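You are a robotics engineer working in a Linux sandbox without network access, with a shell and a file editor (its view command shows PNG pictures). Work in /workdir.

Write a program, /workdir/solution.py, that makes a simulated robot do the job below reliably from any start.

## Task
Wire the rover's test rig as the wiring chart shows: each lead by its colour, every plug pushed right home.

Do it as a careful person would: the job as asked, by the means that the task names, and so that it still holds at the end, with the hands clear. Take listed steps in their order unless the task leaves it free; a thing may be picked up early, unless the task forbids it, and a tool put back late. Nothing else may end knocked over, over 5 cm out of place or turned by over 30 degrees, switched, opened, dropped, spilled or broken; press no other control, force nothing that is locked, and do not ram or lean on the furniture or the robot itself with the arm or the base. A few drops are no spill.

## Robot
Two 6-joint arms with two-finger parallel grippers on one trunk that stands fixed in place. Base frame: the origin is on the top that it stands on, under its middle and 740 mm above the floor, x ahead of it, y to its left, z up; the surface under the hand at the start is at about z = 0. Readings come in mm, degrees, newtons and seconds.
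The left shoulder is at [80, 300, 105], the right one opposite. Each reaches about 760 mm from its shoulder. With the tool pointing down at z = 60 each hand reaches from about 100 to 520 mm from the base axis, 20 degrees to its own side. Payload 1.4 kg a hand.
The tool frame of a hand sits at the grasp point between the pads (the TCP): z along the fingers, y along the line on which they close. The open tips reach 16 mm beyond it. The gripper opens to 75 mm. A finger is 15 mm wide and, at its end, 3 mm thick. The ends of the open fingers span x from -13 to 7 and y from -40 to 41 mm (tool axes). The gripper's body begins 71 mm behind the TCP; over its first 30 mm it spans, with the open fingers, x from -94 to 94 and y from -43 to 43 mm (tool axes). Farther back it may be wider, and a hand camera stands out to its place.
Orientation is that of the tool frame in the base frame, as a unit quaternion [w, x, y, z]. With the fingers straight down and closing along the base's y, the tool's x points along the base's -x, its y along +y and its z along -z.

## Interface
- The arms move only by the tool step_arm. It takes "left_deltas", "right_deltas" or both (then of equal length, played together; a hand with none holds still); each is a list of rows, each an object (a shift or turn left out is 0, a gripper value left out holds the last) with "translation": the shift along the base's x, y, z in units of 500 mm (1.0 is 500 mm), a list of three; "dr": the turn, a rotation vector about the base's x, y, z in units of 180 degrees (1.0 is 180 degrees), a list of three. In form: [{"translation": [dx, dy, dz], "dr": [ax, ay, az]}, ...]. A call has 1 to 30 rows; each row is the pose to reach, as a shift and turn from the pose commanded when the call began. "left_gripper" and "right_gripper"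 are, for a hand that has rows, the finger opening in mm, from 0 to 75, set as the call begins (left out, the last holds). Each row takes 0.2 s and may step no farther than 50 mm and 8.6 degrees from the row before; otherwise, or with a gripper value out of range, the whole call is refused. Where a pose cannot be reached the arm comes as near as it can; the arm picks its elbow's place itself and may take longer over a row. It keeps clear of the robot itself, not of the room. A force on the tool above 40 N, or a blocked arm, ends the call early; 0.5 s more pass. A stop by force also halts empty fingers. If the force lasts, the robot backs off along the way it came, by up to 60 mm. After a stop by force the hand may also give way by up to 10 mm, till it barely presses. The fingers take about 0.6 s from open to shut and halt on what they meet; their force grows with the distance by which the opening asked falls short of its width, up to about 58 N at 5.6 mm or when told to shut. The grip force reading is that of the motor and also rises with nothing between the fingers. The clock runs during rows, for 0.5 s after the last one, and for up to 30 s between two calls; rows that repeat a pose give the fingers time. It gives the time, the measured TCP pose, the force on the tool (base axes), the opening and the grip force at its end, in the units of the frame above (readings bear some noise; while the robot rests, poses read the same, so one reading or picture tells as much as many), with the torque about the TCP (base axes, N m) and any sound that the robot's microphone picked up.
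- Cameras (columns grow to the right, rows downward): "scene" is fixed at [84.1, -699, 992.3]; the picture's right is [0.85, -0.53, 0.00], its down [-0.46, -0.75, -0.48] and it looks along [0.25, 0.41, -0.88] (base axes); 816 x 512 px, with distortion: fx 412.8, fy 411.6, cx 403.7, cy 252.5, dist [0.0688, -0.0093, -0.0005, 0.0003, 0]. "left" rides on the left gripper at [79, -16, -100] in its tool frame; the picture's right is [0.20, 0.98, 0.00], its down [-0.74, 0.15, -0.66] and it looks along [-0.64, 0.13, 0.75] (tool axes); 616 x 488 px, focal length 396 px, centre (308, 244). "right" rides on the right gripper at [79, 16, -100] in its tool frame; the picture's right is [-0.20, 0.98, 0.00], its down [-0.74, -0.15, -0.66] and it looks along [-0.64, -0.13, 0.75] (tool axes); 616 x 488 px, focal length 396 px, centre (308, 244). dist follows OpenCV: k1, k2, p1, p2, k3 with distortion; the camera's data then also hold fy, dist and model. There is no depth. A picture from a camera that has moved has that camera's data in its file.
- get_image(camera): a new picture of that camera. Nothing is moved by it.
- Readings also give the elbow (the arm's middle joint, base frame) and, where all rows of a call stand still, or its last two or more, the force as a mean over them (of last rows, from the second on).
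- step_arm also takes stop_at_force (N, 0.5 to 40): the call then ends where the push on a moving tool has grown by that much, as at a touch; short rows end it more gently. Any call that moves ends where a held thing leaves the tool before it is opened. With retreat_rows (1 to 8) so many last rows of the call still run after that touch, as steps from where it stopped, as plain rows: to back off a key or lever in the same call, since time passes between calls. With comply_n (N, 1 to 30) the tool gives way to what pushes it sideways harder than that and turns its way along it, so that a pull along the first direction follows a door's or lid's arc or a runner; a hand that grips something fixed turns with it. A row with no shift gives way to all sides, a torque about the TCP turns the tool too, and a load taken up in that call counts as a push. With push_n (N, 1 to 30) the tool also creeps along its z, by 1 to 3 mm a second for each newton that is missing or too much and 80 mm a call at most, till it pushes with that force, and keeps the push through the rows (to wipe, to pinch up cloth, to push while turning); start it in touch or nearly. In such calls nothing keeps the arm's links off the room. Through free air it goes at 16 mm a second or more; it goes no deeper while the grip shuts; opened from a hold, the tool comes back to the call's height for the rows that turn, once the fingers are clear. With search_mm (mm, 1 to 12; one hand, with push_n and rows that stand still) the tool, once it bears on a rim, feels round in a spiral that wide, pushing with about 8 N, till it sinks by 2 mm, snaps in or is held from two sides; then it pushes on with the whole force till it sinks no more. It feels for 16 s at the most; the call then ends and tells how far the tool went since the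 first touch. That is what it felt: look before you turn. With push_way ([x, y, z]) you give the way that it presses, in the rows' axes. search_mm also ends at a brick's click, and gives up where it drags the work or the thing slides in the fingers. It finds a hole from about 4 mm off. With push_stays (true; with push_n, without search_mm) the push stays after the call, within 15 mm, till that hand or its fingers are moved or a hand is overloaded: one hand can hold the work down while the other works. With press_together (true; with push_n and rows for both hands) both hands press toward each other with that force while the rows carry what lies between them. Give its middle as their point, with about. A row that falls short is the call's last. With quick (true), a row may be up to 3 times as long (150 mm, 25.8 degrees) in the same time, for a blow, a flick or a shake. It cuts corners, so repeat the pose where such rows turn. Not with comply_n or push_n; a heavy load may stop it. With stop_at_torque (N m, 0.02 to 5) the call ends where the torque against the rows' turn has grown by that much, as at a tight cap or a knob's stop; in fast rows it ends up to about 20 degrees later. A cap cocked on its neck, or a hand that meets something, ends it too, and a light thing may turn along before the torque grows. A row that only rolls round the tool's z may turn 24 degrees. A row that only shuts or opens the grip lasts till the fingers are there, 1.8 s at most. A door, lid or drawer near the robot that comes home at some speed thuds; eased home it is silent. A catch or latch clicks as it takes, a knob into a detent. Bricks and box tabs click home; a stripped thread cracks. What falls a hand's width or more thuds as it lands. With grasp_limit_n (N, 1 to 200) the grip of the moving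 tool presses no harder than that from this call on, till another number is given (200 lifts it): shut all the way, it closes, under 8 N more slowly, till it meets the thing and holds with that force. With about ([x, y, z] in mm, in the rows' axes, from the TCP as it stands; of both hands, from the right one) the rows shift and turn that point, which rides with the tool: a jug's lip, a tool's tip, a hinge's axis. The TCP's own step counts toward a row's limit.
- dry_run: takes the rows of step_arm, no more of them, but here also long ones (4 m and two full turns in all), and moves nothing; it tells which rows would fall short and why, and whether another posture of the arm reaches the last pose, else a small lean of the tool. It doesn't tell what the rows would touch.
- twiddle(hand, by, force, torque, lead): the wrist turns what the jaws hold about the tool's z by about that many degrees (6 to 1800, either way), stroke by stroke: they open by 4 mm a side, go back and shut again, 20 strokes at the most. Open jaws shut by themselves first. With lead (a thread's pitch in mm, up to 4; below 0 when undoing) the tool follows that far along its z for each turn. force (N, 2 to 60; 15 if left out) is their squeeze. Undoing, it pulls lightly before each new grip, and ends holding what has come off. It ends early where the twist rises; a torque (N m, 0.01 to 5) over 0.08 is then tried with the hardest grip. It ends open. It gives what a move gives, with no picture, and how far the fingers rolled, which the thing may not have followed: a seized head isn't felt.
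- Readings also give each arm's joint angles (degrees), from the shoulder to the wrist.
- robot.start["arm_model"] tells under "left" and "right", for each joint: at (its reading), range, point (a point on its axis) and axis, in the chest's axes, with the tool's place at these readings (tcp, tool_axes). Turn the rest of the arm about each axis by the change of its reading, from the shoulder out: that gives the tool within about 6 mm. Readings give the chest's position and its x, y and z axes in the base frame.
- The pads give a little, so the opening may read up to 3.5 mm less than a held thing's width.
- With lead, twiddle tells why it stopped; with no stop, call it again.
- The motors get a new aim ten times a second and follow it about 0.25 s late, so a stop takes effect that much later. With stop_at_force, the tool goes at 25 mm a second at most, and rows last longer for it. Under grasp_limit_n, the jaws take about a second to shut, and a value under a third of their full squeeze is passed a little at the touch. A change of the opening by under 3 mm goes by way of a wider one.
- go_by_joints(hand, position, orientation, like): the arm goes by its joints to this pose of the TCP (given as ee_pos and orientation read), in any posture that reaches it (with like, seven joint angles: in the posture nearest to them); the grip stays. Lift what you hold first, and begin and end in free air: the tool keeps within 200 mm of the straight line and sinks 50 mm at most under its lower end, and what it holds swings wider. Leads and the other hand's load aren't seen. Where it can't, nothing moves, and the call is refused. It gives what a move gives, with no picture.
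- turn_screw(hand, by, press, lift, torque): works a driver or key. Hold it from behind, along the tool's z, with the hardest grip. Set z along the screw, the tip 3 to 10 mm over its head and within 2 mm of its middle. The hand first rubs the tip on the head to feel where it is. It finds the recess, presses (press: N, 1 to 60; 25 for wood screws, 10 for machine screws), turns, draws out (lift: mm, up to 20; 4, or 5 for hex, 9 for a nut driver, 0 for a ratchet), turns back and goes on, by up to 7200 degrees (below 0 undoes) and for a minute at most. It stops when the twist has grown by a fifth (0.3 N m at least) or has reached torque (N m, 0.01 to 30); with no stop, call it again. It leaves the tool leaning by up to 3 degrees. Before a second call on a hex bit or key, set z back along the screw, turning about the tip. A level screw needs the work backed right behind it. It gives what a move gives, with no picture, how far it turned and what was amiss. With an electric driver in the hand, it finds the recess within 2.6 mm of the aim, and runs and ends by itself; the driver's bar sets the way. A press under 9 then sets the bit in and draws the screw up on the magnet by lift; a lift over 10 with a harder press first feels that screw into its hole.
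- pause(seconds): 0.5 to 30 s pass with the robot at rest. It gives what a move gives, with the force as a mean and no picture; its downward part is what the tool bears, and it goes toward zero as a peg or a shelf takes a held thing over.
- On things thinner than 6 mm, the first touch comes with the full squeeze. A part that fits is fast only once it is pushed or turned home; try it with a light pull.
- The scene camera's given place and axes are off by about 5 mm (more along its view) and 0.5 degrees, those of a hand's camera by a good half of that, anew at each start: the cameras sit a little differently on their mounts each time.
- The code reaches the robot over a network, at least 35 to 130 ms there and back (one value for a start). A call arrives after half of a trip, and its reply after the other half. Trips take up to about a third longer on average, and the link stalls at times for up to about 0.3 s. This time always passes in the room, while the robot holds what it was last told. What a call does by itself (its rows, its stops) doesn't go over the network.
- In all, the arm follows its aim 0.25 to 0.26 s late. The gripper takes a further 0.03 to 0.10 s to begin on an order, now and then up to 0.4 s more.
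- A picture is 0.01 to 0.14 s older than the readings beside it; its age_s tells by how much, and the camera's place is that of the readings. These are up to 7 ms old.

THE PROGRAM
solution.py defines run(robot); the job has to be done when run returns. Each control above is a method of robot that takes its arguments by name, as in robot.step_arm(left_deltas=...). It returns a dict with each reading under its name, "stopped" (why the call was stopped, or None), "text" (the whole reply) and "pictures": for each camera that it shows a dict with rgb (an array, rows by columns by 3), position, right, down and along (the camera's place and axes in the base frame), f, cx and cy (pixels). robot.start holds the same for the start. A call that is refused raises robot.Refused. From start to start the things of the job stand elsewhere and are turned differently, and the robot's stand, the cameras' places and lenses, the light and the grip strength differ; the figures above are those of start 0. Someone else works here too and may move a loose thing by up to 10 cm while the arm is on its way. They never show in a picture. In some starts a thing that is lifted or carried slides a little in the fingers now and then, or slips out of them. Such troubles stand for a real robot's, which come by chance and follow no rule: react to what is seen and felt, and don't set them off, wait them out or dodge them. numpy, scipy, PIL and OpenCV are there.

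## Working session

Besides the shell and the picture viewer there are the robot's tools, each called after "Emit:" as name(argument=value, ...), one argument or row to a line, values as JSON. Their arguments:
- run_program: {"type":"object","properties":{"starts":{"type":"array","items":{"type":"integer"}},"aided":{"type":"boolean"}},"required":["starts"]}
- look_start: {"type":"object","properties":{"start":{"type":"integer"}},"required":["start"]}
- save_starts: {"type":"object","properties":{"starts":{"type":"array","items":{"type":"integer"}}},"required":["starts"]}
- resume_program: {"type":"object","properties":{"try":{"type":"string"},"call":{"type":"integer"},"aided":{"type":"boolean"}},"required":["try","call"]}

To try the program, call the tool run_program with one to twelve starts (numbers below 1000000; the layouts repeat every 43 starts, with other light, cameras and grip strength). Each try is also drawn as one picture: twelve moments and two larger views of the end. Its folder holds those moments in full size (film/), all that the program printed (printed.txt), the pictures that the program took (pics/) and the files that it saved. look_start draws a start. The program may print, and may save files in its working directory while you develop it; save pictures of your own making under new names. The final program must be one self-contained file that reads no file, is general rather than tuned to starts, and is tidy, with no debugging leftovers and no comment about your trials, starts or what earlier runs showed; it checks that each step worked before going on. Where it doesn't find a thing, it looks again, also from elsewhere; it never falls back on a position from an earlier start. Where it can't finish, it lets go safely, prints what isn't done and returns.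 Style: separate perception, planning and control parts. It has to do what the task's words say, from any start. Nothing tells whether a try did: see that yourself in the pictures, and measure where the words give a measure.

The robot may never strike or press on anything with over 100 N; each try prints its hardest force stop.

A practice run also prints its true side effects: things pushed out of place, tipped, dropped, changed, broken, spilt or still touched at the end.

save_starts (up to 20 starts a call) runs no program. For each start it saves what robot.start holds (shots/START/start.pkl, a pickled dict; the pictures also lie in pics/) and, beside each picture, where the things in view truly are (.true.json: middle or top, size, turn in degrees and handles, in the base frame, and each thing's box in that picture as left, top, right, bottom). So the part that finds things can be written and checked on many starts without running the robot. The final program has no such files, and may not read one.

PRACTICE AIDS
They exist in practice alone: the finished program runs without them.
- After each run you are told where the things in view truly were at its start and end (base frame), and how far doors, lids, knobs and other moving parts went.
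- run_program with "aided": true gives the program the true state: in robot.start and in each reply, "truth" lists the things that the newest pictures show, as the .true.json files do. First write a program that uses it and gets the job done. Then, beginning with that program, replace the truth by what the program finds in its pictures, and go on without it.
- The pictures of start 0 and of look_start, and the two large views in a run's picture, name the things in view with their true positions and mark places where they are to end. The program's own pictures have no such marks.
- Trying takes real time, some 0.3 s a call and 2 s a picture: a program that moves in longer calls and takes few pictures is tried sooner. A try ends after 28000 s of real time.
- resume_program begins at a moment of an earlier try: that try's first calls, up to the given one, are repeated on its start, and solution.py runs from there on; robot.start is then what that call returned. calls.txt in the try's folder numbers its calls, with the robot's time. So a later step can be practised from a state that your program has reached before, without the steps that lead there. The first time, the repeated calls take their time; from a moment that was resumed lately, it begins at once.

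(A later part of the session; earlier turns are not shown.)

```bash
cd /workdir; cat src/52_planner.py src/70_scout.py
```

```text
# ======================================================================================
# Planning: poses and ways
# ======================================================================================
# A plug is picked up at a slant well below zero, and swivelled in the grip till the camera
# sees its pin and a hand that is tilted a little holds it upright.

WORK_SLANTS = (-4, 42)
TETHER, TAUT = 190, 235           # how far from its socket a lead's free end lies, and how far it can be taken
PIVOT = vec(3, 0, 10.5)           # where a swivelled plug's axis passes between the pads
SWIVEL_RADIUS, LAST_LEAN = 26, 20


@dataclass
class Grasp:
    side: str
    tilt: float
    pin_away: bool
    for_work: bool = True
    cost: float = 0.

    def pose(self, plug):
        return Pose.placing(GRIP_POINT, plug.middle, hand_axes(plug.yaw + (0 if self.pin_away else 180), self.tilt))

    def slant(self, plug):
        return self.tilt + (plug.dip - 90 if self.pin_away else 90 - plug.dip)


@dataclass
class Swivel:
    """The hand's way round a pin that bears on the foot of an upright face of the rig.

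    The hand first goes ahead till the plug is nearly upright, and then tilts about the plug.
    """
    corner: np.ndarray
    yaw: float
    slant: float
    last_tilt: float

    def poses(self):
        first_lean = np.clip(-10 - self.slant, LAST_LEAN + 5, 50)
        first_tilt = self.slant + first_lean
        stages = ([(lean, first_tilt) for lean in np.arange(first_lean, LAST_LEAN + 3, -8)]
                  + [(LAST_LEAN, tilt) for tilt in np.linspace(first_tilt, self.last_tilt, 7)])
        tip = self.corner - level(self.yaw) * PIN_RADIUS + UP * 5.5
        return [Pose.placing(PIVOT, tip - SWIVEL_RADIUS * plug_axis(self.yaw, 90 - lean), hand_axes(self.yaw, tilt))
                for lean, tilt in stages]


@dataclass
class Layout:
    """How a lead is laid out: the socket that is filled first, and where the other end is to lie."""
    socket: int
    free_end: Plug


class Planner:
    """Chooses poses and ways that the arms can take. A little chance makes a second try differ from the first."""

    def __init__(self, room):
        self.room, self.calibration = room, room.calibration
        self.chance = np.random.default_rng(0)

    def joints(self, side, pose, gap=2., in_passing=False):
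        """The joint readings for a pose that the arm can take with this gap round it, else None."""
        q = self.calibration.joints(side, pose)
        if q is None or min((q - JOINT_MIN).min(), (JOINT_MAX - q).min()) < 3.5 or q[2] < 25:
            return None
        if norm(skeleton(side, q)[0][3, :2] - FOOT[side][:2]) < 45:
            return None
        room, headroom = self.room.gaps(side, q)
        return q if room >= gap and (headroom >= 0 or not in_passing) else None

    def can(self, side, *poses):
        return all(self.joints(side, pose) is not None for pose in poses)

    def cheapest(self, options, allowed, dither=0.3):
        """The cheapest of some (cost, option) pairs that is allowed, or None."""
        ranked = sorted(options, key=lambda option: option[0] + dither * self.chance.random())
        return next((option for _, option in ranked if allowed(option)), None)

    @staticmethod
    def aloft(q):
        """The joints of the arm drawn up and in, facing the way it does."""
        return vec(q[0], -2, 72, 80, 90, q[5])

    @staticmethod
    def hoisted(q):
        """The joints of the arm held so high that a lead hangs clear of everything."""
        return vec(q[0], -4, 52, 50, 90, 0)

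    def route(self, side, start, goal, towed=None):
        """Joint waypoints up from the start, across, and down to the goal; low for a hand that tows a lead."""
        detours = [] if towed else [[]]
        for height in (60, 90, 120, 150) if towed else (70, 120, 170, 210):
            up, down = (self.raised(side, q, height) for q in (start, goal))
            detours += [[up, down], [up, (up + down) / 2 + vec(0, 12, -16, 4, 0, 0), down]]
        if not towed:
            detours += [[up, *map(self.aloft, ends), down] for ends in ([goal], [start], [start, goal])]
        best, least = None, np.inf
        for detour in detours:
            risk = self._risk(side, [start, *detour, goal], towed)
            if risk < 0.9 * least - 30:
                best, least = detour, risk
            if least < 30:
                break
        return [*best, goal]

    def _risk(self, side, way, towed):
        """How much room a way lacks, summed over its length."""
        points = np.vstack([np.linspace(a, b, 3 + int(np.abs(b - a).max() / 3)) for a, b in zip(way, way[1:])])
        spots = np.array([forward(side, q).p for q in points])
        gap, headroom = np.array([self.room.gaps(side, q, towed is not None) for q in points]).T
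        lack = 30 * np.maximum(-gap, 0) + 2 * np.maximum(8 - gap, 0) + np.maximum(-headroom, 0)
        anchor = self.room.anchor(towed)
        if anchor is not None:
            lack += np.maximum(np.linalg.norm(spots - self.room.rig.at(SOCKETS[anchor] + 10 * UP), axis=1) - TAUT, 0)
        steps = np.linalg.norm(np.diff(spots, axis=0), axis=1) + np.abs(np.diff(points, axis=0)).max(axis=1)
        return (lack[1:] + lack[:-1]) @ steps / 2

    def raised(self, side, q, height):
        """The joints of the tool raised to a height, or as near it as the arm allows, tilting it if need be."""
        pose = self.calibration.tool(side, q)
        tries = (self.joints(side, Pose(pose.p + UP * rise, pose.R @ rot_y(tilt)), gap)
                 for gap in (0, -20) for rise in np.arange(height - pose.p[2], 0, -25) for tilt in (0, -8, 8, -16, 16))
        return next((higher for higher in tries if higher is not None), q)

    def hanging(self, side, spot):
        """The joints at which a held lead hangs just over a spot, or None."""
        place = vec(spot[0], spot[1], 335)
        tries = (self.joints(side, Pose(place, hand_axes(heading(spot - FOOT[side]), tilt)), 10)
                 for tilt in (50, 62, 38, 75, 25))
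        return next((q for q in tries if q is not None), None)

    def viewpoint(self, side, mount, spot, distance, facing=None, lowest=50):
        """A pose whose camera sees a spot beyond the fingertips, from about this far and as steeply as can be."""
        sight = mount.R @ unit(vec(0, -0.3, 1))
        ahead = heading(spot - FOOT[side]) if facing is None else facing
        options = [(abs(np.log(far)) * 5 + abs(tilt) / 14 + abs(turn) / (70 if facing is None else 25),
                    Pose.placing(mount.p + sight * distance * far, spot, hand_axes(ahead + turn, tilt)))
                   for far in (0.8, 1, 1.2, 1.5) for tilt in (-10, 0, 10, 20, 30, 42, 54)
                   for turn in (0, -25, 25, -50, 50, -80, 80, -120, 120, 180)]
        return self.cheapest(options, lambda pose: (
            pose.p[2] > lowest and self.joints(side, pose, 12, True) is not None
            and self.room.in_sight(pose.at(mount.p), spot)))

    def grasp(self, side, plug, for_work, ways=(True, False)):
        """The best way for an arm to pick a plug up, or None. For work, its pin must point away from the camera."""
        best_tilt = 33 if plug.dip < 15 else 0
        options = []
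        for pin_away, tilt in product((True,) if for_work else ways, (-18, -9, 0, 9, 18, 26, 33, 40)):
            grasp = Grasp(side, tilt, pin_away, for_work)
            grasp.cost = abs(tilt - (best_tilt if for_work else 5)) / (10 if for_work else 30)
            if not for_work or grasp.slant(plug) > -74:
                options.append((grasp.cost, grasp))

        def allowed(grasp):
            pose = grasp.pose(plug)
            return self.can(side, *[pose.shifted(UP * rise) for rise in (0, 50)])
        return self.cheapest(options, allowed)

    def regrasp(self, grasp, plug):
        """The same kind of grasp, for a plug that is now known better."""
        return self.grasp(grasp.side, plug, grasp.for_work, (grasp.pin_away,))

    def swivel(self, side, slant, spot, socket):
        """Where a plug that is held at this slant is best swivelled: near a spot, and not far from a socket."""
        rig = self.room.rig
        faces = [(vec(u, HUB_FRONT, PLATE_TOP + 3), 90) for u in range(-72, 73, 18)]
        for way in (-1, 1):
            faces += [(vec(way * u, PLATE_FRONT, 0), 90) for u in (120, 135, 150)]
            faces += [(vec(way * u, BOX_FRONT, PLATE_TOP + 3), 90) for u in (128, 140)]
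            faces += [(vec(way * PLATE_HALF, v, 0), 90 + 90 * way) for v in (-20, 10)]
        options = []
        for (corner, facing), turn, tilt in product(faces, (0, -15, 15, -28, 28), (38, 32, 26)):
            swivel = Swivel(rig.at(corner), heading(rig.R[:, 0]) + facing + turn, slant, tilt)
            stretch = max(0, norm(corner - SOCKETS[socket]) - 110)
            cost = norm(swivel.corner - spot) / 120 + stretch / 25 + (turn / 16) ** 2 + (38 - tilt) / 8
            options.append((cost, swivel))

        def allowed(swivel):
            poses = swivel.poses()
            return self.can(side, poses[0].shifted(UP * 40), poses[0], poses[-4], poses[-1], poses[-1].shifted(UP * 25))
        return self.cheapest(options, allowed)

    def layout(self, side, colour, sockets):
        """The layout that leaves a lead's second plug easy to pick up, or None."""
        rig, room = self.room.rig, self.room
        seated = rig.at(SOCKETS[list(room.seated)] * vec(1, 1, 0))
        options = []
        for socket, yaw in product(sockets, range(0, 360, 10)):
            anchor = rig.at(SOCKETS[socket] * vec(1, 1, 0))
            end = Plug(colour, anchor + level(yaw) * TETHER + UP * BODY_RADIUS, level(yaw))
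            gap = room.distances(end.point([-40, 0, 50])).min()
            crossed = (line_distances(seated, anchor, end.middle) < 30).sum()
            if gap > 10:
                cost = max(0, 60 - gap) / 15 + max(0, 50 - room.crowding(colour, end.middle)) / 15 + crossed
                options.append((cost, Layout(socket, end)))

        def allowed(layout):
            end = layout.free_end
            if self.hanging(side, end.point(-70)) is None or not self._graspable(side, end):
                return False
            swivel = self.swivel(side, -60, end.middle, layout.socket)
            back = unit((end.middle - swivel.corner) * vec(1, 1, 0)) if swivel else ORIGIN
            return swivel is not None and (norm(end.middle - swivel.corner) < TAUT or self._graspable(
                side, Plug(colour, swivel.corner * vec(1, 1, 0) + back * TAUT + UP * BODY_RADIUS, back)))
        return self.cheapest(options, allowed, 0.6)

    def _graspable(self, side, plug):
        """Whether a plug can be taken for work, also if it comes to lie a little otherwise."""
        return all(self.grasp(side, Plug(plug.colour, plug.middle + plug.axis * shift, level(plug.yaw + turn)), True)
                   for shift, turn in ((-20, -18), (-20, 18), (25, -18), (25, 18)))

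    def upright(self, side, mount, held, socket):
        """Tool axes that hold a plug upright over a socket, with room to spare and the rig's marks in sight."""
        rig = self.room.rig
        hole = rig.at(SOCKETS[socket])
        options = []
        for turn, lean in product(range(-75, 76, 15), (0, -3, 3)):
            axes = hand_axes(heading(rig.R[:, 1]) + turn, slant_of(held) + lean)
            seen = (Pose.placing(held.tip, hole, axes) @ mount).local(rig.at(MARKS))
            in_sight = (np.abs(seen[:, :2] / seen[:, 2:] + vec(0, 0.2)) < vec(0.68, 0.36)).all(axis=1).sum()
            twist = abs(wrap(heading(rig.R[:, 1]) + turn - heading(hole - FOOT[side])))
            options.append((abs(turn) / 40 + twist / 60 + abs(lean) + max(0, 8 - in_sight) / 4, axes))
        return self.cheapest(options, lambda axes: self.can(
            side, *[Pose.placing(held.tip, hole + UP * rise, axes) for rise in (-PIN_LENGTH, 5, 30)]))

    def relay(self, worker, ends):
        """For a lead that the worker cannot take: which end to move, how, and where to lay it."""
        rig = self.room.rig
        options = []
        for side, end in product(SIDES, ends):
            grasp = self.grasp(side, end, False)
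            if grasp is None:
                continue
            other = next((e for e in ends if e is not end), None)
            tail = other.middle if other else end.point(GRIP_SPOT + LEAD_LENGTH)
            wing = np.sign(rig.local(end.middle)[0])
            for u, v, yaw in product(range(230, 500, 45), range(-190, 260, 45), range(0, 360, 20)):
                laid = Plug(end.colour, rig.at(vec(wing * u, v, BODY_RADIUS)), level(yaw))
                back = tail - laid.middle
                dragged = Plug(end.colour, laid.middle + unit(back) * min(norm(back), LEAD_LENGTH), unit(back))
                cost = (grasp.cost + norm(laid.middle - end.middle) / 150 + abs(wrap(yaw - heading(-back))) / 30
                        + max(0, LEAD_LENGTH - 20 - norm(back)) / 40 + (u - 230) / 300
                        + max(0, 20 - self.room.crowding(end.colour, end.middle)) / 8)
                options.append((cost, (end, grasp, laid, dragged if norm(back) > LEAD_LENGTH + 40 else None)))

        def handy(plug):
            further = Plug(plug.colour, plug.middle + 25 * unit(plug.middle - FOOT[worker]) * vec(1, 1, 0), plug.axis)
            turned = [Plug(plug.colour, plug.middle, level(plug.yaw + turn)) for turn in (-20, 20)]
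            return (self.room.crowding(plug.colour, plug.middle) > 35 and all(
                self.can(worker, Grasp(worker, 30, True).pose(p).shifted(UP * 30)) for p in [further] + turned))

        def possible(option):
            _, grasp, laid, _ = option
            pose = grasp.pose(laid)
            return self.can(grasp.side, pose, pose.shifted(UP * 50)) and self.room.distances(laid.tip[None])[0] > 25

        def helpful(option):
            return possible(option) and any(plug is not None and handy(plug) for plug in option[2:])

        halfway = [(norm(option[2].middle - FOOT[worker]) / 100 + cost / 3, option) for cost, option in options]
        return self.cheapest(options, helpful) or self.cheapest(halfway, possible, 2)


# ======================================================================================
# Control: looking about
# ======================================================================================

class Scout:
    """Moves the hand cameras about, and keeps the room and the calibration up to date with what they see."""

    def __init__(self, arms, room, planner):
        self.arms, self.room, self.planner = arms, room, planner
        self.calibration = room.calibration
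        self.marks = RigMarks()
        self.worker = None

    def travel(self, arm, pose, opening=None):
        """Take an empty hand to a pose, with the other arm out of its way."""
        for other in self.arms.values():
            if other is not arm:
                self.park(other)
        arm.follow(self.planner.route(arm.side, arm.joints, arm.joints_for(pose)), opening=opening)

    def park(self, arm):
        goal = self.planner.aloft(np.zeros(6))
        if np.abs(arm.joints - goal).max() > 4:
            arm.follow(self.planner.route(arm.side, arm.joints, goal))

    def look(self, arm):
        view = arm.look()
        self.register(view)
        return view

    def register(self, view):
        """Correct a view's pose by the rig's marks in it, also if the rig has been moved; tell whether it worked."""
        expected = (view.sample(view.clear, self.room.rig.at(MARKS[None])) > 0.9).sum()
        for reach, least in ((8, 3), (35, 5), (130, 6)):
            if expected >= (least if reach < 20 else 10) and self._take_marks(view, reach, least):
                return reach < 20 or self._take_marks(view, 8, 3)
        return False

    def _take_marks(self, view, reach, least):
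        marks, pixels = self.marks.find(view, self.room.rig, reach)
        taken = len(marks) >= least and (self.calibration.update(view, marks, pixels) or (
            len(marks) >= 6 and self.calibration.update(view, marks, pixels, rig_moved=True)))
        view.tool = self.calibration.tool(view.side, view.joints)
        return taken

    def measure_cameras(self):
        """Find each camera's place on its hand, from a picture that shows the fingertips against the table."""
        for arm in self.arms.values():
            arm.open(75)
            mount = measure_mount(arm.look())
            for turn, reach in ((0, 170), (-35, 170), (35, 170), (60, 200), (20, 260)):
                if mount is not None:
                    break
                facing = MIRROR[arm.side] * turn
                self.travel(arm, Pose(FOOT[arm.side] + level(facing) * reach + UP * 135, hand_axes(facing, 0)))
                mount = measure_mount(arm.look())
            arm.mount = mount or arm.mount

    def find_rig(self):
        """Look over the table between the arms till the sockets show."""
        for (turn, reach, tilt), side in product(((25, 215, 8), (5, 260, 10), (50, 250, 10), (25, 150, 0),
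                                                  (30, 320, 15), (-20, 230, 8)), reversed(SIDES)):
            arm, facing = self.arms[side], MIRROR[side] * turn
            self.calibration.guess_rig(Pose(FOOT[side] + level(facing) * (reach + 15), rot_z(-90)))
            self.travel(arm, Pose(FOOT[side] + level(facing) * reach + UP * (140 + tilt), hand_axes(facing, tilt)))
            view = arm.look()
            if self._take_marks(view, 150, 7) and self._take_marks(view, 8, 6):
                self.marks.learn(view, self.room.rig)
                self.worker = min(self.arms.values(), key=lambda a: norm(FOOT[a.side] - self.room.rig.p))
                return
        raise GiveUp("the rig was not found")

    def calibrate(self):
        """Look at the rig from several sides, with both arms."""
        rig, worker = self.room.rig, self.worker
        for u, v, distance, turn in ((0, 20, 220, 0), (-75, 45, 175, 25), (75, 45, 175, -25), (0, 30, 170, -50),
                                     (0, 30, 170, 50)):
            pose = self.planner.viewpoint(worker.side, worker.mount, rig.at(vec(u, v, TOP + 5)), distance,
                                          heading(rig.R[:, 1]) + turn)
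            if pose is not None:
                self.travel(worker, pose)
                view = worker.look()
                if self.register(view):
                    self.marks.learn(view, self.room.rig)

    def calibrate_helper(self):
        helper = next(arm for arm in self.arms.values() if arm is not self.worker)
        for u, distance in ((50, 220), (20, 290)):
            spot = self.room.rig.at(vec(u * MIRROR[helper.side], 35, TOP + 5))
            pose = self.planner.viewpoint(helper.side, helper.mount, spot, distance)
            if pose is not None:
                self.travel(helper, pose)
                self.look(helper)

    def read_chart(self):
        """Look at the chart till two pictures tell the same wiring."""
        arm, readings = self.worker, []
        for (back, height, tilt), aside in product(((280, 215, 55), (250, 250, 48), (320, 190, 62), (230, 200, 50)),
                                                   (0, -50, 50)):
            chart = self.room.chart or self.room.likely_chart
            place = chart.p + chart.R[:, 0] * aside - np.cross(UP, chart.R[:, 0]) * back + UP * height
            pose = Pose(place, hand_axes(heading(chart.at(CHART_DOTS[7]) - place) - 8 * MIRROR[arm.side], tilt))
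            if self.planner.joints(arm.side, pose, 10) is None:
                continue
            self.travel(arm, pose, 75)
            view = self.look(arm)
            chart = find_chart(view, self.room.likely_chart)
            wiring = read_chart(view, chart)
            if wiring is not None:
                self.room.chart = chart
                if wiring in readings:
                    return wiring
                readings.append(wiring)
        if not readings:
            raise GiveUp("the chart could not be read")
        return readings[0]

    def sight_plugs(self, view, colour):
        """Note the loose plugs of a colour that a picture shows, and forget those that it should show and does not."""
        def ground_at(spot):
            return self.room.ground_at(spot) if self.room.in_sight(view.camera.p, spot) else None

        tethered = self.room.anchor(colour) is not None
        found = find_plugs(view, colour, ground_at, tethered, 4)
        kept = [plug for plug in self.room.plugs[colour]
                if all(norm(plug.middle - new.middle) > 45 for new in found)
                and not (shows(view, plug) and norm(plug.middle - view.camera.p) < 300)]
        self.room.plugs[colour] = sorted(found + kept, key=lambda plug: -plug.score)[:1 if tethered else 2]
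        return found

    def search(self, colours, spots, distance=290):
        """Look at one spot after another till each colour is found; a lead is followed from one end to the other."""
        views, tried = [], []
        while True:
            known = [self.room.plugs[colour] for colour in colours]
            far_ends = [ends[0].point(GRIP_SPOT + LEAD_LENGTH) for ends in known
                        if len(ends) == 1 and self.room.anchor(ends[0].colour) is None]
            spot = next((spot for spot in far_ends + ([] if all(known) else spots)
                         if self.room.ground_at(spot) is not None and all(norm(spot - old) > 30 for old in tried)
                         and not any(self._covers(view, spot) for view in views)), None)
            if spot is None:
                return
            tried.append(spot)
            view = self.view_of(spot, distance)
            if view is not None:
                views.append(view)
                for colour in colours:
                    self.sight_plugs(view, colour)

    def view_of(self, spot, distance):
        """A picture of a spot by the handier arm; None if neither gets one."""
        for arm in sorted(self.arms.values(), key=lambda a: norm(FOOT[a.side] - spot) - 120 * (a is self.worker)):
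            pose = self.planner.viewpoint(arm.side, arm.mount, spot, distance)
            if pose is not None:
                try:
                    self.travel(arm, pose, 75)
                    return self.look(arm)
                except Setback:
                    continue
        return None

    @staticmethod
    def _covers(view, spot):
        around = spot + np.array([[level(yaw) * 45 for yaw in range(0, 360, 45)]])
        return norm(spot - view.camera.p) < 430 and view.sample(view.clear, around).min() > 0.5

    def tether_spots(self, socket, likely):
        """Spots where the free end of a seated lead may lie, the likeliest first."""
        anchor = self.room.rig.at(SOCKETS[socket] * vec(1, 1, 0))
        spots = [anchor + level(yaw) * TETHER + UP * 15 for yaw in range(0, 360, 15)]
        return sorted(spots, key=lambda spot: norm(spot - likely))[:11]

    def table_spots(self):
        """Spots all over the table, those beside the rig first."""
        middle = self.room.rig.p[1]
        rounds = (((330, 460), (400,)), ((330, 460), (540, 260)), ((230, 560), (400, 260, 540)),
                  ((330, 460, 560, 230), (130, 660)), ((0, 120), (150, 260, 400, 540)))
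        return [vec(x, middle + wing * aside, BODY_RADIUS)
                for asides, xs in rounds for wing in (-1, 1) for aside in asides for x in xs]
```

```bash
cd /workdir; cat src/72_hands.py src/80_job.py; cat dev/hooks.py dev/tr.py
```

```text
# ======================================================================================
# Control: handling plugs
# ======================================================================================

class Handler:
    """Picks plugs up, lays them down and swivels them in the grip."""

    def __init__(self, scout):
        self.scout, self.room, self.planner = scout, scout.room, scout.planner

    def inspect(self, arm, plug, pin_away):
        """Look closely at a plug; give it as it really lies, and the picture."""
        facing = plug.yaw + (0 if pin_away else 180)
        facing += 65 if wrap(heading(plug.middle - FOOT[arm.side]) - facing) > 0 else -65
        pose = self.planner.viewpoint(arm.side, arm.mount, plug.middle, 185, facing)
        if pose is None:
            raise Setback(f"there is no view of the {plug.colour} plug")
        self.scout.travel(arm, pose, GRIP_OPENING)
        view = self.scout.look(arm)
        near = [new for new in self.scout.sight_plugs(view, plug.colour) if norm(new.middle - plug.middle) < 60]
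        if not near:
            self.room.plugs[plug.colour] = [known for known in self.room.plugs[plug.colour] if known is not plug]
            raise Setback(f"the {plug.colour} plug is not where it was seen")
        return near[0], view

    def pick(self, arm, plug, grasp):
        """Take a plug in a firm grip; give it as it lay, and the grasp as it was made."""
        plug, first = self.inspect(arm, plug, grasp.pin_away)
        grasp = self.planner.regrasp(grasp, plug)
        if grasp is None:
            raise Setback(f"the {plug.colour} plug lies out of reach")
        tethered, ground = self.room.anchor(plug.colour) is not None, self.room.ground_at(plug.tip) or 0
        self.scout.travel(arm, grasp.pose(plug).shifted(UP * 32))
        closer = fit_plug([first, self.scout.look(arm)], plug, ground, tethered, 4)
        if closer.score > 0.5 and norm(closer.middle - plug.middle) < 20:
            plug = closer
        pose = grasp.pose(plug)
        arm.line(pose.shifted(UP * 16), GRIP_POINT, 12)
        arm.settle(pose.shifted(UP * 16), GRIP_POINT)
        if plug.middle[2] - ground < 10:
            self.touch_down(arm, pose)
        else:
            arm.line(pose, GRIP_POINT, 6)
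            arm.settle(pose, GRIP_POINT)
        arm.grip_firmly()
        if not arm.holds_plug:
            raise Setback(f"the fingers did not close on the {plug.colour} plug alone")
        return plug, grasp

    @staticmethod
    def touch_down(arm, pose):
        """Lower the hand toward a pose, and past it, till the table stops it."""
        arm.line(pose.shifted(UP * 7), GRIP_POINT, 5)
        height = arm.pose.at(GRIP_POINT)[2]
        for depth in np.arange(-4, 14, 3):
            arm.follow([arm.joints_for(pose.shifted(-UP * depth))])
            before, height = height, arm.pose.at(GRIP_POINT)[2]
            if before - height < 1.2 and height - (pose.at(GRIP_POINT)[2] - depth) > 2:
                return

    def tow(self, arm, colour, pose):
        arm.follow(self.planner.route(arm.side, arm.joints, arm.joints_for(pose), colour))
        self.check_grip(arm, colour)

    @staticmethod
    def check_grip(arm, colour):
        if not arm.holds_plug:
            raise Setback(f"the {colour} plug slipped out of the fingers")

    def lift(self, arm, height):
        arm.follow([self.planner.raised(arm.side, arm.joints, height)])

    def let_go(self, arm):
        """Open the fingers and draw the hand back."""
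        arm.open(GRIP_OPENING)
        pose = arm.pose
        arm.line(pose.shifted(UP * 12 - pose.R[:, 2] * 15), step=12)
        self.lift(arm, pose.p[2] + 70)

    def relay(self, arm, plug, grasp, laid):
        """Lay a plug somewhere else, towing its lead."""
        plug, grasp = self.pick(arm, plug, grasp)
        goal = grasp.pose(Plug(laid.colour, laid.middle + UP * (plug.middle[2] - plug.lowest - BODY_RADIUS),
                               plug_axis(laid.yaw, plug.dip)))
        self.tow(arm, laid.colour, goal.shifted(UP * 20))
        arm.line(goal.shifted(UP * 2), GRIP_POINT, 6)
        self.let_go(arm)

    def lay_out(self, arm, layout):
        """Hoist the held lead and let its other end down where it is to lie; the next tow lays it down."""
        end = layout.free_end
        over = self.planner.hanging(arm.side, end.point(-70))
        start = self.planner.raised(arm.side, arm.joints, 170)
        arm.follow([start, self.planner.hoisted(start)])
        arm.follow([self.planner.hoisted(over), over])
        arm.rest(6)
        self.check_grip(arm, end.colour)

    def put_down(self, arm, layout):
        """Leave the held plug on the table, where the layout has the free end."""
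        end = layout.free_end
        grasp = self.planner.grasp(arm.side, end, True)
        if grasp is not None:
            self.tow(arm, end.colour, grasp.pose(end).shifted(UP * 26))
        self.let_go(arm)

    def unplug(self, arm, colour, socket):
        """Pull a seated plug out, and keep it in the hand."""
        axis = rot_y(15) @ UP
        held = Plug(colour, GRIP_POINT, axis)
        del self.room.seated[socket]
        axes = self.planner.upright(arm.side, arm.mount, held, socket)
        self.room.seated[socket] = colour
        if axes is None:
            raise Setback(f"socket {SOCKET_NAMES[socket]} is out of reach")

        def grip_pose(rise):
            return Pose.placing(held.point(0), self.room.rig.at(SOCKETS[socket]) + UP * rise, axes)

        self.scout.travel(arm, grip_pose(45), GRIP_OPENING)
        self.scout.look(arm)
        arm.line(grip_pose(0), GRIP_POINT, 8)
        arm.settle(grip_pose(0), GRIP_POINT)
        arm.grip_firmly()
        self.check_grip(arm, colour)
        if not arm.press(GRIP_POINT, UP, "pop"):
            self.let_go(arm)
            raise Setback(f"the {colour} plug would not come out")
        del self.room.seated[socket]
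        arm.line(grip_pose(25), GRIP_POINT, 6)

    def swivel(self, arm, slant, layout):
        """Turn the held plug toward the camera: its pin bears on the rig while the hand circles round it."""
        colour = layout.free_end.colour
        plan = self.planner.swivel(arm.side, slant, layout.free_end.middle, layout.socket)
        if plan is None:
            raise Setback(f"there is no room to swivel the {colour} plug")
        self.tow(arm, colour, plan.poses()[0].shifted(UP * 28 - level(plan.yaw) * 12))
        before = self.room.rig
        self.scout.look(arm)
        moved = self.room.rig @ before.inverse()
        poses, ahead = [moved @ pose for pose in plan.poses()], moved.R @ level(plan.yaw)
        arm.line(poses[0].shifted(-ahead * 9), PIVOT, 8)
        arm.settle(poses[0].shifted(-ahead * 9), PIVOT, 1.5)
        arm.grip_lightly()
        push = 0.8
        for pose in poses:
            for _ in range(5):
                arm.follow([arm.joints_for(pose)], load=arm.loading(PIVOT, ahead * push))
                behind = (pose.at(PIVOT) - arm.pose.at(PIVOT)) @ ahead
                push = np.clip(push + np.clip(0.15 * behind, -0.5, 0.5), 0.3, 3.5)
                if behind < 3:
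                    break
        arm.grip_firmly()
        arm.line(arm.pose.shifted(-ahead * 6))
        self.lift(arm, 85)
        self.check_grip(arm, colour)


# ======================================================================================
# The job
# ======================================================================================

class Job:
    """Wires one lead after another. After a setback it frees the hands, looks again and goes on."""

    STEPS = 60

    def __init__(self, robot):
        self.link = Link(robot)
        calibration = Calibration()
        calibration.guess_rig(Pose(vec(270, 0, 0), rot_z(-90)))
        self.arms = {side: Arm(self.link, side, calibration) for side in SIDES}
        self.room = Room(calibration)
        self.planner = Planner(self.room)
        self.scout = Scout(self.arms, self.room, self.planner)
        self.handler = Handler(self.scout)
        self.wiring, self.layouts = None, {}
        self.in_hand = None
        self.misses = dict.fromkeys(COLOURS, 0)

    @property
    def worker(self):
        return self.scout.worker

    def unfinished(self):
        """The leads that are not wired yet, in the order of work: one that is begun, then from the middle out."""
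        def rank(colour):
            return (self.misses[colour] // 6, self.room.anchor(colour) is None,
                    np.abs(SOCKETS[list(self.wiring[colour]), 0]).max())
        return sorted((colour for colour, sockets in self.wiring.items()
                       if any(self.room.seated.get(socket) != colour for socket in sockets)), key=rank)

    def run(self):
        self.survey()
        for _ in range(self.STEPS):
            if not self.unfinished():
                return
            colour = self.unfinished()[0]
            try:
                if self.room.anchor(colour) is None:
                    self.first_end(colour)
                else:
                    self.second_end(colour)
            except Setback as setback:
                print(f"Trying again: {setback}.")
                self.misses[colour] += 1
                self.free_hands()
                self.room.plugs[colour] = []
        raise GiveUp("there were too many setbacks")

    def survey(self):
        self.scout.measure_cameras()
        self.scout.find_rig()
        self.scout.calibrate()
        self.wiring = self.scout.read_chart()
        self.scout.calibrate_helper()
        self.scout.search(COLOURS, self.scout.table_spots())

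    def first_end(self, colour):
        """Seat one end of a loose lead, or bring the lead within the worker's reach."""
        self.scout.search([colour], self.scout.table_spots())
        ends = self.room.plugs[colour]
        if not ends:
            raise Setback(f"the {colour} lead was not found")
        choices = [(grasp, end) for end in ends for grasp in [self.planner.grasp(self.worker.side, end, True)] if grasp]
        if not choices:
            return self.relay(colour, ends)
        grasp, end = min(choices, key=lambda choice: choice[0].cost + self.planner.chance.random()
                         + max(0, 30 - self.room.crowding(colour, choice[1].middle)) / 10)
        layout = self.plan_layout(colour)
        slant = self.take(end, grasp)
        self.handler.lay_out(self.worker, layout)
        self.seat(colour, layout.socket, slant)

    def second_end(self, colour):
        """Seat the free end of a lead; if it cannot be taken, lay the lead out anew."""
        anchor, layout = self.room.anchor(colour), self.layouts[colour]
        self.scout.search([colour], self.scout.tether_spots(anchor, layout.free_end.middle), 240)
        ends = self.room.plugs[colour]
        grasp = self.planner.grasp(self.worker.side, ends[0], True) if ends else None
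        if grasp is None or self.misses[colour] % 4 == 3:
            return self.lay_out_anew(colour, anchor)
        slant = self.take(ends[0], grasp)
        self.seat(colour, next(socket for socket in self.wiring[colour] if socket != anchor), slant)

    def relay(self, colour, ends):
        plan = self.planner.relay(self.worker.side, ends)
        if plan is None:
            raise Setback(f"neither arm reaches the {colour} lead")
        end, grasp, laid, dragged = plan
        self.handler.relay(self.arms[grasp.side], end, grasp, laid)
        self.room.plugs[colour] = [laid] + ([dragged] if dragged else [other for other in ends if other is not end])

    def lay_out_anew(self, colour, anchor):
        self.misses[colour] += 1
        layout = self.plan_layout(colour)
        self.handler.unplug(self.worker, colour, anchor)
        self.in_hand, self.room.plugs[colour] = colour, []
        self.handler.lay_out(self.worker, layout)
        self.seat(colour, layout.socket, None)

    def plan_layout(self, colour):
        layout = self.planner.layout(self.worker.side, colour, self.wiring[colour])
        if layout is None:
            raise Setback(f"there is no room to lay the {colour} lead out")
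        self.layouts[colour] = layout
        return layout

    def take(self, plug, grasp):
        """Pick a plug up for work; give its slant in the hand."""
        plug, grasp = self.handler.pick(self.worker, plug, grasp)
        self.in_hand, self.room.plugs[plug.colour] = plug.colour, []
        return grasp.slant(plug)

    def seat(self, colour, socket, slant):
        """Swivel the held plug, unless its slant is None, then push it home and let go."""
        for _ in range(3):
            if slant is not None:
                self.handler.swivel(self.worker, slant, self.layouts[colour])
            insertion = Insertion(self.handler, self.worker, colour, socket)
            if insertion.plug_sits_well():
                break
            slant = slant_of(insertion.held) if insertion.held.score > 0.55 else -45
            if slant > WORK_SLANTS[0]:
                raise Setback(f"the {colour} plug sits badly in the fingers")
        else:
            raise Setback(f"the {colour} plug would not swivel")
        insertion.run()
        self.room.seated[socket], self.in_hand = colour, None
        self.handler.let_go(self.worker)

    def free_hands(self):
        """Put down what a hand still holds, and raise the open hands."""
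        colour, self.in_hand = self.in_hand, None
        for arm in self.arms.values():
            try:
                if colour is not None and arm is self.worker and arm.holds_plug:
                    arm.grip_firmly()
                    self.handler.lift(arm, 100)
                    self.handler.put_down(arm, self.layouts[colour])
            except Setback:
                pass
            try:
                if arm.opening < GRIP_OPENING - 4 or arm.pose.p[2] < 60:
                    self.handler.let_go(arm)
            except Setback:
                pass

    def finish(self):
        self.free_hands()
        for arm in self.arms.values():
            try:
                self.scout.park(arm)
            except Setback:
                pass


def run(robot):
    job = Job(robot)
    try:
        job.run()
        print("Every lead is wired as the chart shows.")
    except (GiveUp, Setback) as reason:
        left = COLOURS if job.wiring is None else job.unfinished()
        print(f"Not done, since {reason}. Still to be wired: {', '.join(left)}.")
    job.finish()

# ---------------------------------------------------------------- development hooks
import pickle, os, time as _time
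np.set_printoptions(precision=1,suppress=True,linewidth=220)
class Dev:
    n=0; rigs=[]; views=[]; truth=[]; link=None; calls=0
def say(*a): print(f'[{Dev.calls}]',*a)
class Spy:
    def __init__(s,r): s._r=r; s.start=r.start; s.Refused=r.Refused
    def __getattr__(s,k):
        f=getattr(s._r,k)
        def g(**a):
            Dev.calls+=1; r=f(**a)
            if k=='get_image': Dev.truth=r.get('truth') or []; Dev.rigs=Dev.rigs or [t for t in Dev.truth if t['name']=='test rig']
            for l in r.get('text','').splitlines():
                if k!='dry_run' and ('heard' in l or 'reach' in l): say('   !',l[:200])
            if r.get('stopped'): say('   ! stopped',r['stopped'])
            return r
        return g
_look=Arm.look
def look(self):
    v=_look(self); import traceback
    d=dict(rgb=cv2.imencode('.png',v.rgb.astype('u1'))[1],f=v.f,centre=v.centre,side=v.side,joints=v.joints,mount=(v.mount.p,v.mount.R),opening=v.opening,
           tool=(v.tool.p,v.tool.R),state=self.calibration.state.copy(),truth=Dev.truth,who=[f.name for f in traceback.extract_stack()[-5:-1]],call=Dev.calls)
    os.makedirs('views',exist_ok=True); pickle.dump(d,open(f'views/{Dev.calls:04d}.pkl','wb')); return v
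Arm.look=look
def true_plugs(col,cal=None):
    out=[]
    for t in Dev.truth:
        if t['name']==col+' jack plug':
            a,b=t['yaw']+90,t['tilt']; out.append((vec(*t['centre']),vec(sin(b)*cos(a),sin(b)*sin(a),cos(b))))
    return out
def trace(cls,*names):
    for n in names:
        def wrap_(f,n=n):
            def g(self,*a,**k):
                say('>',n,*[short(x) for x in a]); t=_time.process_time()
                try: r=f(self,*a,**k)
                except Setback as e: say('  SETBACK in',n,e); raise
                if r is not None: say('  <',n,short(r),'%.0fs'%(_time.process_time()-t))
                return r
            return g
        setattr(cls,n,wrap_(getattr(cls,n)))
def short(x):
    if isinstance(x,Plug): return f'{x.colour}{x.middle} y{x.yaw:.0f} d{x.dip:.0f} s{x.score:.2f}'
    if isinstance(x,Arm): return x.side
    if isinstance(x,Grasp): return f'G({x.side} t{x.tilt} {"away" if x.pin_away else "toward"})'
    if isinstance(x,Swivel): return f'S({Dev.room.rig.local(x.corner)} y{x.yaw:.0f} a{x.slant:.0f} t{x.last_tilt})'
    if isinstance(x,Pose): return f'P({x.p})'
    if isinstance(x,View): return 'view'
    if isinstance(x,(tuple,list)): return '['+' '.join(short(y) for y in x[:6])+']'
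    if isinstance(x,float): return '%.2f'%x
    return str(x)[:60]
def true_rig():
    r=Dev.rig_truth; return Pose(vec(*r['centre'][:2],0)+rot_z(r['yaw'])@[0,-60,0],rot_z(r['yaw']))
def held_true(arm,col,fresh=True):
    "true centre (s=11) and pin direction of the held plug, in my world frame"
    if fresh: arm.link.robot.get_image(camera=arm.side); Dev.calls-=0
    P=arm.pose; W=Dev.room.rig@true_rig().inverse()
    for t in Dev.truth:
        if t['name']==col+' jack plug' and norm(W.at(vec(*t['centre']))-P.p)<45:
            f=level(heading(np.cross(P.R[:,1],UP))); return W.at(vec(*t['centre'])),t['tilt'],f
def held_truth(arm,col,msg=''):
    r=held_true(arm,col); P=arm.pose
    if r is None: return say('   truth',msg,'not seen; w',arm.opening)
    tilt=angle_of(P.R[:,2]@r[2],-P.R[2,2]); say('   truth',msg,'centre in tool',P.local(r[0]),'slant %.0f (or %.0f)'%(tilt-r[1],tilt+r[1]),'w',arm.opening,arm.squeeze)
def set_world(room,robot):
    T=[t for t in (robot.start.get('truth') or [])+Dev.rigs if t['name']=='test rig']; Dev.room=room
    if T: Dev.rig_truth=T[0]; say('rig error',room.rig.p-true_rig().p,'%.1f'%wrap(heading(room.rig.R[:,0])-T[0]['yaw']))
def after(cls,name,fn):
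    f=getattr(cls,name)
    def g(self,*a,**k):
        r=f(self,*a,**k); fn(self,r,*a); return r
    setattr(cls,name,g)
import builtins
_log=open('log.txt','w') if False else None
def say(*a):
    global _log
    _log=_log or open('log.txt','w'); builtins.print(f'[{Dev.calls}]',*a,file=_log,flush=True)
def print(*a): say('**',*a); builtins.print(f'[{Dev.calls}]',*a)
def hs(h): return 'slant %.1f s %.1f mid %s sc %.2f'%(slant_of(h),grip_spot(h),h.middle,h.score)
def rl(p): return Dev.room.rig.local(p).round(0)
_short=short
def short(x):
    if isinstance(x,Layout): return f'L({SOCKET_NAMES[x.socket]} end {rl(x.free_end.middle)[:2]})'
    if isinstance(x,Plug): return f'{x.colour}{x.middle.round(0)} rig{rl(x.middle)[:2]} y{x.yaw:.0f} d{x.dip:.0f} s{x.score:.2f}'
    return _short(x) if not isinstance(x,(tuple,list)) else '['+' '.join(short(y) for y in x[:6])+']'
_sw=Handler.swivel
def _swivel(self,arm,slant,layout):
    f=Planner.swivel
    def g(s,*a):
        r=f(s,*a); say('  swivel',short(r)); return r
    Planner.swivel=g
    try: _sw(self,arm,slant,layout)
    finally: Planner.swivel=f
Handler.swivel=_swivel
after(Insertion,'_aim',lambda s,r,tip,goal,w: setattr(s,'note','aim %s h %.1f'%((s._landing(r,tip,goal[2])-goal)[:2],s._read(tip)[2]-goal[2])))
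after(Insertion,'_lower',lambda s,r,tip,floor: say('    ',s.note,'lower',r,'%.1f'%(s._read(tip)[2]-floor)) if r else setattr(s,'note',s.note+' lag %.1f'%(s.arm.command-s.arm.joints)[1]))
after(Insertion,'_measure_landing',lambda s,r: say('    ',s.note,'landed',r if r is None else s.scout.room.rig.local(r)[:2]-SOCKETS[s.socket][:2],hs(s.held),len(s.views)))
after(Insertion,'_push_home',lambda s,r: say('    HOME',s.colour,SOCKET_NAMES[s.socket],'depth %.1f'%(TOP-s.arm.pose.at(s.held.tip)[2]),'t',s.arm.link.reply['time']))
after(Insertion,'plug_sits_well',lambda s,r: say('   sits',r,hs(s.held)))
after(Scout,'register',lambda s,r,v: None if r or (v.sample(v.clear,s.room.rig.at(MARKS[None]))>.9).sum()<5 else say('   (not registered)'))
after(Scout,'read_chart',lambda s,r: say('chart',s.room.chart.p,'%.0f'%heading(s.room.chart.R[:,0]),r))
after(Scout,'calibrate',lambda s,r: say('rig',s.room.rig.p,'%.0f'%heading(s.room.rig.R[:,0]),s.worker.side))
after(Scout,'search',lambda s,r,cols,*a: say('search',*[short(s.room.plugs[c]) for c in cols]))
trace(Handler,'pick','relay','lay_out','unplug','put_down')
_init=Job.__init__
def _job(self,robot):
    _init(self,Spy(robot)); Dev.room=self.room; Dev.job=self
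Job.__init__=_job
```

```bash
cd /workdir; ls runs/040*/ ; head -30 runs/040*/calls.txt | cut -c1-200; tail -3 runs/040*/calls.txt | cut -c1-200; cat runs/040*/log.txt | cut -c1-220 | head -120; free -m; nproc; df -h /workdir | tail -1
```

```text
calls.txt
film
film.png
log.txt
pics
printed.txt
solution.py
views
1 0.9 s go_by_joints
2 1.7 s go_by_joints
3 3.0 s step_arm
4 3.1 s get_image
5 4.5 s step_arm
6 4.7 s get_image
7 6.9 s step_arm
8 10.1 s step_arm
9 10.2 s get_image
10 14.8 s step_arm
11 15.0 s get_image
12 17.4 s step_arm
13 17.6 s get_image
14 20.8 s step_arm
15 20.9 s get_image
16 23.3 s step_arm
17 23.4 s get_image
18 27.9 s step_arm
19 28.1 s get_image
20 32.0 s step_arm
21 32.1 s get_image
22 34.2 s step_arm
23 34.4 s get_image
24 36.9 s step_arm
25 41.0 s step_arm
26 41.1 s get_image
27 44.2 s step_arm
28 44.4 s get_image
29 48.8 s step_arm
30 51.1 s step_arm
1687 2769.7 s step_arm
1688 2769.8 s get_image
1689 2772.8 s step_arm
[19] rig [ 279.3 -193.     0. ] -97 right
[23] chart [ 491.4 -234.    -5. ] -89 {'red': (1, 5), 'green': (3, 6), 'blue': (4, 9), 'yellow': (0, 7), 'white': (2, 8)}
[43] search [red[ 193. -593.    6.] rig[410. -43.] y-162 d-0 s0.91 red[ 475. -498.    7.] rig[287. 228.] y19 d-0 s0.89] [green[ 339. -571.    4.] rig[373. 100.] y173 d-0 s0.82 green[ 628. -641.    5.] rig[414. 394.] y-17
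[43] search [green[ 339. -571.    4.] rig[373. 100.] y173 d-0 s0.82 green[ 628. -641.    5.] rig[414. 394.] y-17 d-0 s0.78]
[43] > relay right green[ 339. -571.    4.] rig[373. 100.] y173 d-0 s0.82 G(right t9 toward) green[ 235. -507.    6.] rig[320. -10.] y160 d-0 s0.00
[43] > pick right green[ 339. -571.    4.] rig[373. 100.] y173 d-0 s0.82 G(right t9 toward)
[51]   < pick [green[ 339. -565.    7.] rig[368.  99.] y174 d0 s0.80 G(right t9 toward)] 1s
[56] search [green[ 235. -507.    6.] rig[320. -10.] y160 d-0 s0.00 green[ 511. -601.    6.] rig[386. 274.] y-19 d0 s0.00]
[56] > pick right green[ 511. -601.    6.] rig[386. 274.] y-19 d0 s0.00 G(right t33 away)
[67]   < pick [green[ 512. -601.    5.] rig[386. 276.] y-19 d0 s0.72 G(right t33 away)] 1s
[67] > lay_out right L(D end [ -97. -136.])
[70]   swivel S([-54.  -28.   18.5] y-6 a-57 t38)
[89]    sits True slant 22.4 s 21.9 mid [ 5.  -0.8 15.3] sc 0.52
[107] ** Trying again: the green plug and its socket could not be made out.
[109] > put_down right L(D end [ -97. -137.])
[171] search [green[ 93. -81.   5.] rig[ -90. -194.] y79 d-1 s0.85 green[194. -95.   5.] rig[-86. -92.] y118 d0 s0.84]
[171] > pick right green[194. -95.   5.] rig[-86. -92.] y118 d0 s0.84 G(right t26 away)
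[182]   < pick [green[194. -95.   3.] rig[-86. -92.] y119 d-0 s0.84 G(right t26 away)] 1s
[182] > lay_out right L(D end [ -42. -173.])
[185]   swivel S([-135.  -41.    0.] y-6 a-64 t38)
[204]    sits True slant 22.1 s 20.2 mid [ 4.3 -0.6 13.7] sc 0.52
[220]      aim [-0.2 -0.9] h 8.6 lag 1.7 landed [-4.4 -3.6] slant 20.0 s 17.6 mid [ 6.6 -0.2 10.2] sc 0.78 3
[229]      aim [ 0.2 -0. ] h 5.1 lower True -1.8
[232]    ! heard: snap
[233]     HOME green D depth 13.9 t 400.7
[238] search [green[ 87. -96.   9.] rig[ -74. -198.] y119 d17 s0.84]
[238] > pick right green[ 87. -96.   9.] rig[ -74. -198.] y119 d17 s0.84 G(right t18 away)
[252]   < pick [green[ 87. -96.   7.] rig[ -75. -198.] y118 d18 s0.78 G(right t18 away)] 2s
[252]   swivel S([-54.  -28.   18.5] y-6 a-54 t38)
[276]    sits True slant 21.2 s 19.5 mid [ 4.  -0.4 13.1] sc 0.66
[289]      aim [1.2 0.2] h 7.8 lag 1.8 landed [-5.6 -1.9] slant 19.1 s 17.1 mid [ 6.2 -0.1  9.9] sc 0.77 3
[299]      aim [-0.4 -0. ] h 2.8 lower True -0.6
[302]    ! heard: snap
[303]     HOME green RANGE SENSOR depth 13.7 t 510.0
[306] search [white[ 489. -189.    6.] rig[-22. 211.] y-95 d-1 s0.72 white[580. 145.   5.] rig[-364.  268.] y18 d-0 s0.68]
[306] > relay left white[580. 145.   5.] rig[-364.  268.] y18 d-0 s0.68 G(left t26 away) white[429.  71.   6.] rig[-275.  125.] y60 d-0 s0.00
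[306] > pick left white[580. 145.   5.] rig[-364.  268.] y18 d-0 s0.68 G(left t26 away)
[318]   SETBACK in pick the fingers did not close on the white plug alone
[318]   SETBACK in relay the fingers did not close on the white plug alone
[318] ** Trying again: the fingers did not close on the white plug alone.
[329] search [white[ 490. -193.    6.] rig[-18. 212.] y-87 d-0 s0.70 white[314.  37.   3.] rig[-229.   14.] y-159 d-0 s0.69]
[329] > relay right white[314.  37.   3.] rig[-229.   14.] y-159 d-0 s0.69 G(right t9 toward) white[335.  36.   6.] rig[-230.   35.] y120 d-0 s0.00
[329] > pick right white[314.  37.   3.] rig[-229.   14.] y-159 d-0 s0.69 G(right t9 toward)
[344]   < pick [white[321.  31.   8.] rig[-224.   21.] y-159 d0 s0.83 G(right t0 toward)] 2s
[349] search [white[335.  36.   6.] rig[-230.   35.] y120 d-0 s0.00 white[ 490. -193.    6.] rig[-18. 212.] y-87 d-0 s0.70]
[349] > pick right white[335.  36.   6.] rig[-230.   35.] y120 d-0 s0.00 G(right t26 away)
[361]   < pick [white[324.  38.   6.] rig[-231.   24.] y141 d0 s0.78 G(right t26 away)] 1s
[361] > lay_out right L(LIGHT STRIP end [255.  68.])
[364]   swivel S([170.  10.   0.] y69 a-64 t38)
[385]    sits True slant 12.9 s 18.5 mid [ 3.5 -0.6 12.5] sc 0.80
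[398]      aim [ 1.6 -0.5] h 7.5 lag 2.0 landed [-6.4  0.4] slant 12.6 s 17.2 mid [ 4.6 -0.2 10.9] sc 0.88 3
[407]      aim [-0.1 -0.1] h 4.9 lower True -1.7
[410]    ! heard: snap
[411]     HOME white LIGHT STRIP depth 12.9 t 688.9
[416] search [white[ 261. -441.    8.] rig[252.   8.] y-75 d17 s0.77]
[416] > pick right white[ 261. -441.    8.] rig[252.   8.] y-75 d17 s0.77 G(right t0 away)
[428]   < pick [white[ 263. -442.    7.] rig[253.  10.] y-77 d10 s0.85 G(right t33 away)] 3s
[428]   swivel S([140.   54.   18.5] y-6 a-47 t38)
[448]    sits True slant 27.1 s 21.3 mid [ 5.  -0.7 14.4] sc 0.63
[478]      aim [0.6 2.8] h 14.5 lag 1.8 landed [-8.9 -6.8] slant 25.3 s 16.7 mid [ 8.4 -0.1  7.8] sc 0.71 3
[490]      aim [-0.1  0.3] h 3.8 lag 1.9 landed [-1.2  2.8] slant 20.5 s 15.7 mid [9.2 0.  7.1] sc 0.93 4
[500]      aim [0.2 0.2] h 4.0 lag 1.7 landed [ 0.1 -1.4] slant 19.4 s 14.2 mid [10.4  0.2  5.3] sc 0.93 5
[514]      aim [ 0.4 -0.2] h 5.0 lag 1.9 landed [0.1 2.2] slant 20.0 s 15.1 mid [9.8 0.1 6.3] sc 0.84 6
[531]      aim [0.3 0.3] h 7.3 lag 1.6 landed [-1.1 -4.7] slant 18.1 s 12.1 mid [11.9  0.5  2.9] sc 0.84 7
[546]      aim [ 0.3 -0.1] h 3.4 lag 2.2 landed [-0.1  5.4] slant 20.4 s 15.1 mid [10.   0.1  6.2] sc 0.86 8
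[555]      aim [-0.   0.2] h 4.0 lower True -0.1
[563] ** Trying again: the white plug did not snap home.
[565] > put_down right L(LIGHT STRIP end [256.  67.])
[571] search [white[ 293. -414.    7.] rig[222.  38.] y-37 d9 s0.83]
[571] > pick right white[ 293. -414.    7.] rig[222.  38.] y-37 d9 s0.83 G(right t33 away)
[583]   < pick [white[ 292. -415.    6.] rig[224.  37.] y-38 d-1 s0.73 G(right t33 away)] 2s
[583]   swivel S([ 72.  -28.   18.5] y-21 a-58 t38)
[605]    sits True slant 26.2 s 23.0 mid [ 5.7 -1.5 16.1] sc 0.58
[639]      aim [ -0.4 -13.9] h 14.4 lag 1.4 landed [ 9.5 -4.3] slant 20.5 s 18.2 mid [ 9.2 -0.1  9.8] sc 0.89 3
[683]      aim [ -0.7 -10.2] h 33.9 lower True -0.1
[691] ** Trying again: the white plug did not snap home.
[693] > put_down right L(LIGHT STRIP end [256.  67.])
[694]    ! stopped stopped in row 4 (right hand): the held thing left the tool; the commanded pose is now the measured one
[695]   SETBACK in put_down the right arm was stopped: stopped in row 4 (right hand): the held thing left the tool; the commanded pose is now the measured one
[704] search [white[ 308. -346.   22.] rig[153.  45.] y167 d17 s0.62]
[704] > unplug right white 8
[706]    (not registered)
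[708]   SETBACK in unplug the white plug slipped out of the fingers
[708] ** Trying again: the white plug slipped out of the fingers.
[713] search [white[ 234. -198.   25.] rig[ 15. -39.] y80 d12 s0.72]
[713] > unplug right white 8
[715]    (not registered)
[717]   SETBACK in unplug the white plug slipped out of the fingers
[717] ** Trying again: the white plug slipped out of the fingers.
[720] search [yellow[469. 119.   6.] rig[-324.  165.] y2 d-0 s0.82 yellow[176. 115.   3.] rig[-292. -126.] y-179 d0 s0.80]
[720] > pick right yellow[469. 119.   6.] rig[-324.  165.] y2 d-0 s0.82 G(right t40 away)
[732]   < pick [yellow[490.  98.   2.] rig[-305.  188.] y1 d-1 s0.75 G(right t40 away)] 2s
[732] > lay_out right L(A end [-205. -135.])
[735]   swivel S([-150.  -41.    0.] y-5 a-51 t38)
[755]    (not registered)
[755]    sits True slant 12.7 s 19.6 mid [ 3.7 -0.3 13.6] sc 0.77
[770]      aim [ 0.8 -0.2] h 8.8 lag 1.8 landed [-4.8 -2.9] slant 10.2 s 14.2 mid [7.7 0.1 7.5] sc 0.91 3
[787]      aim [-0.  -0.3] h 4.7 lower True -1.0
[795] ** Trying again: the yellow plug did not snap home.
[797] > put_down right L(A end [-197. -130.])
[818] search [yellow[224.  41.   6.] rig[-214.  -67.] y121 d0 s0.79]
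[818] > pick right yellow[224.  41.   6.] rig[-214.  -67.] y121 d0 s0.79 G(right t26 away)
[829]   < pick [yellow[234.  28.   4.] rig[-202.  -56.] y120 d2 s0.84 G(right t26 away)] 2s
[829] > lay_out right L(A end [-262.   14.])
[832]   swivel S([-150.  -41.    0.] y-6 a-62 t38)
[852]    sits True slant 22.0 s 20.9 mid [ 4.6 -1.2 14.4] sc 0.69
[864]      aim [-0.8 -0.8] h 9.0 lag 1.6 landed [-5.2 -4.3] slant 20.1 s 18.2 mid [ 7.  -0.3 10.7] sc 0.80 3
[873]      aim [-0.  -0.1] h 3.5 lower True -1.1
[881] ** Trying again: the yellow plug did not snap home.
[883] > put_down right L(A end [-256.   15.])
[894] search [yellow[330.  55.   5.] rig[-234.   38.] y92 d0 s0.80]
[894] > pick right yellow[330.  55.   5.] rig[-234.   38.] y92 d0 s0.80 G(right t26 away)
[906]   < pick [yellow[338.  47.   6.] rig[-227.   47.] y93 d-1 s0.82 G(right t26 away)] 2s
[906] > lay_out right L(A end [-203. -138.])
[909]   swivel S([-150.  -41.    0.] y-7 a-65 t38)
[930]    (not registered)
[930]    sits True slant 28.5 s 18.7 mid [ 3.8 -0.6 12. ] sc 0.60
[944]      aim [ 0.5 -0. ] h 8.5 lag 2.0 landed [-5.8 -4. ] slant 25.6 s 15.2 mid [ 7.3 -0.2  6.6] sc 0.84 3
[960]      aim [ 0.1 -0.4] h 4.0 lower True -0.2
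[964]    ! heard: snap
               total        used        free      shared  buff/cache   available
Mem:            3984         233        3832          13          85        3751
Swap:              0           0           0
2
/dev/vda        252G  2.7G   79G   4% /
```

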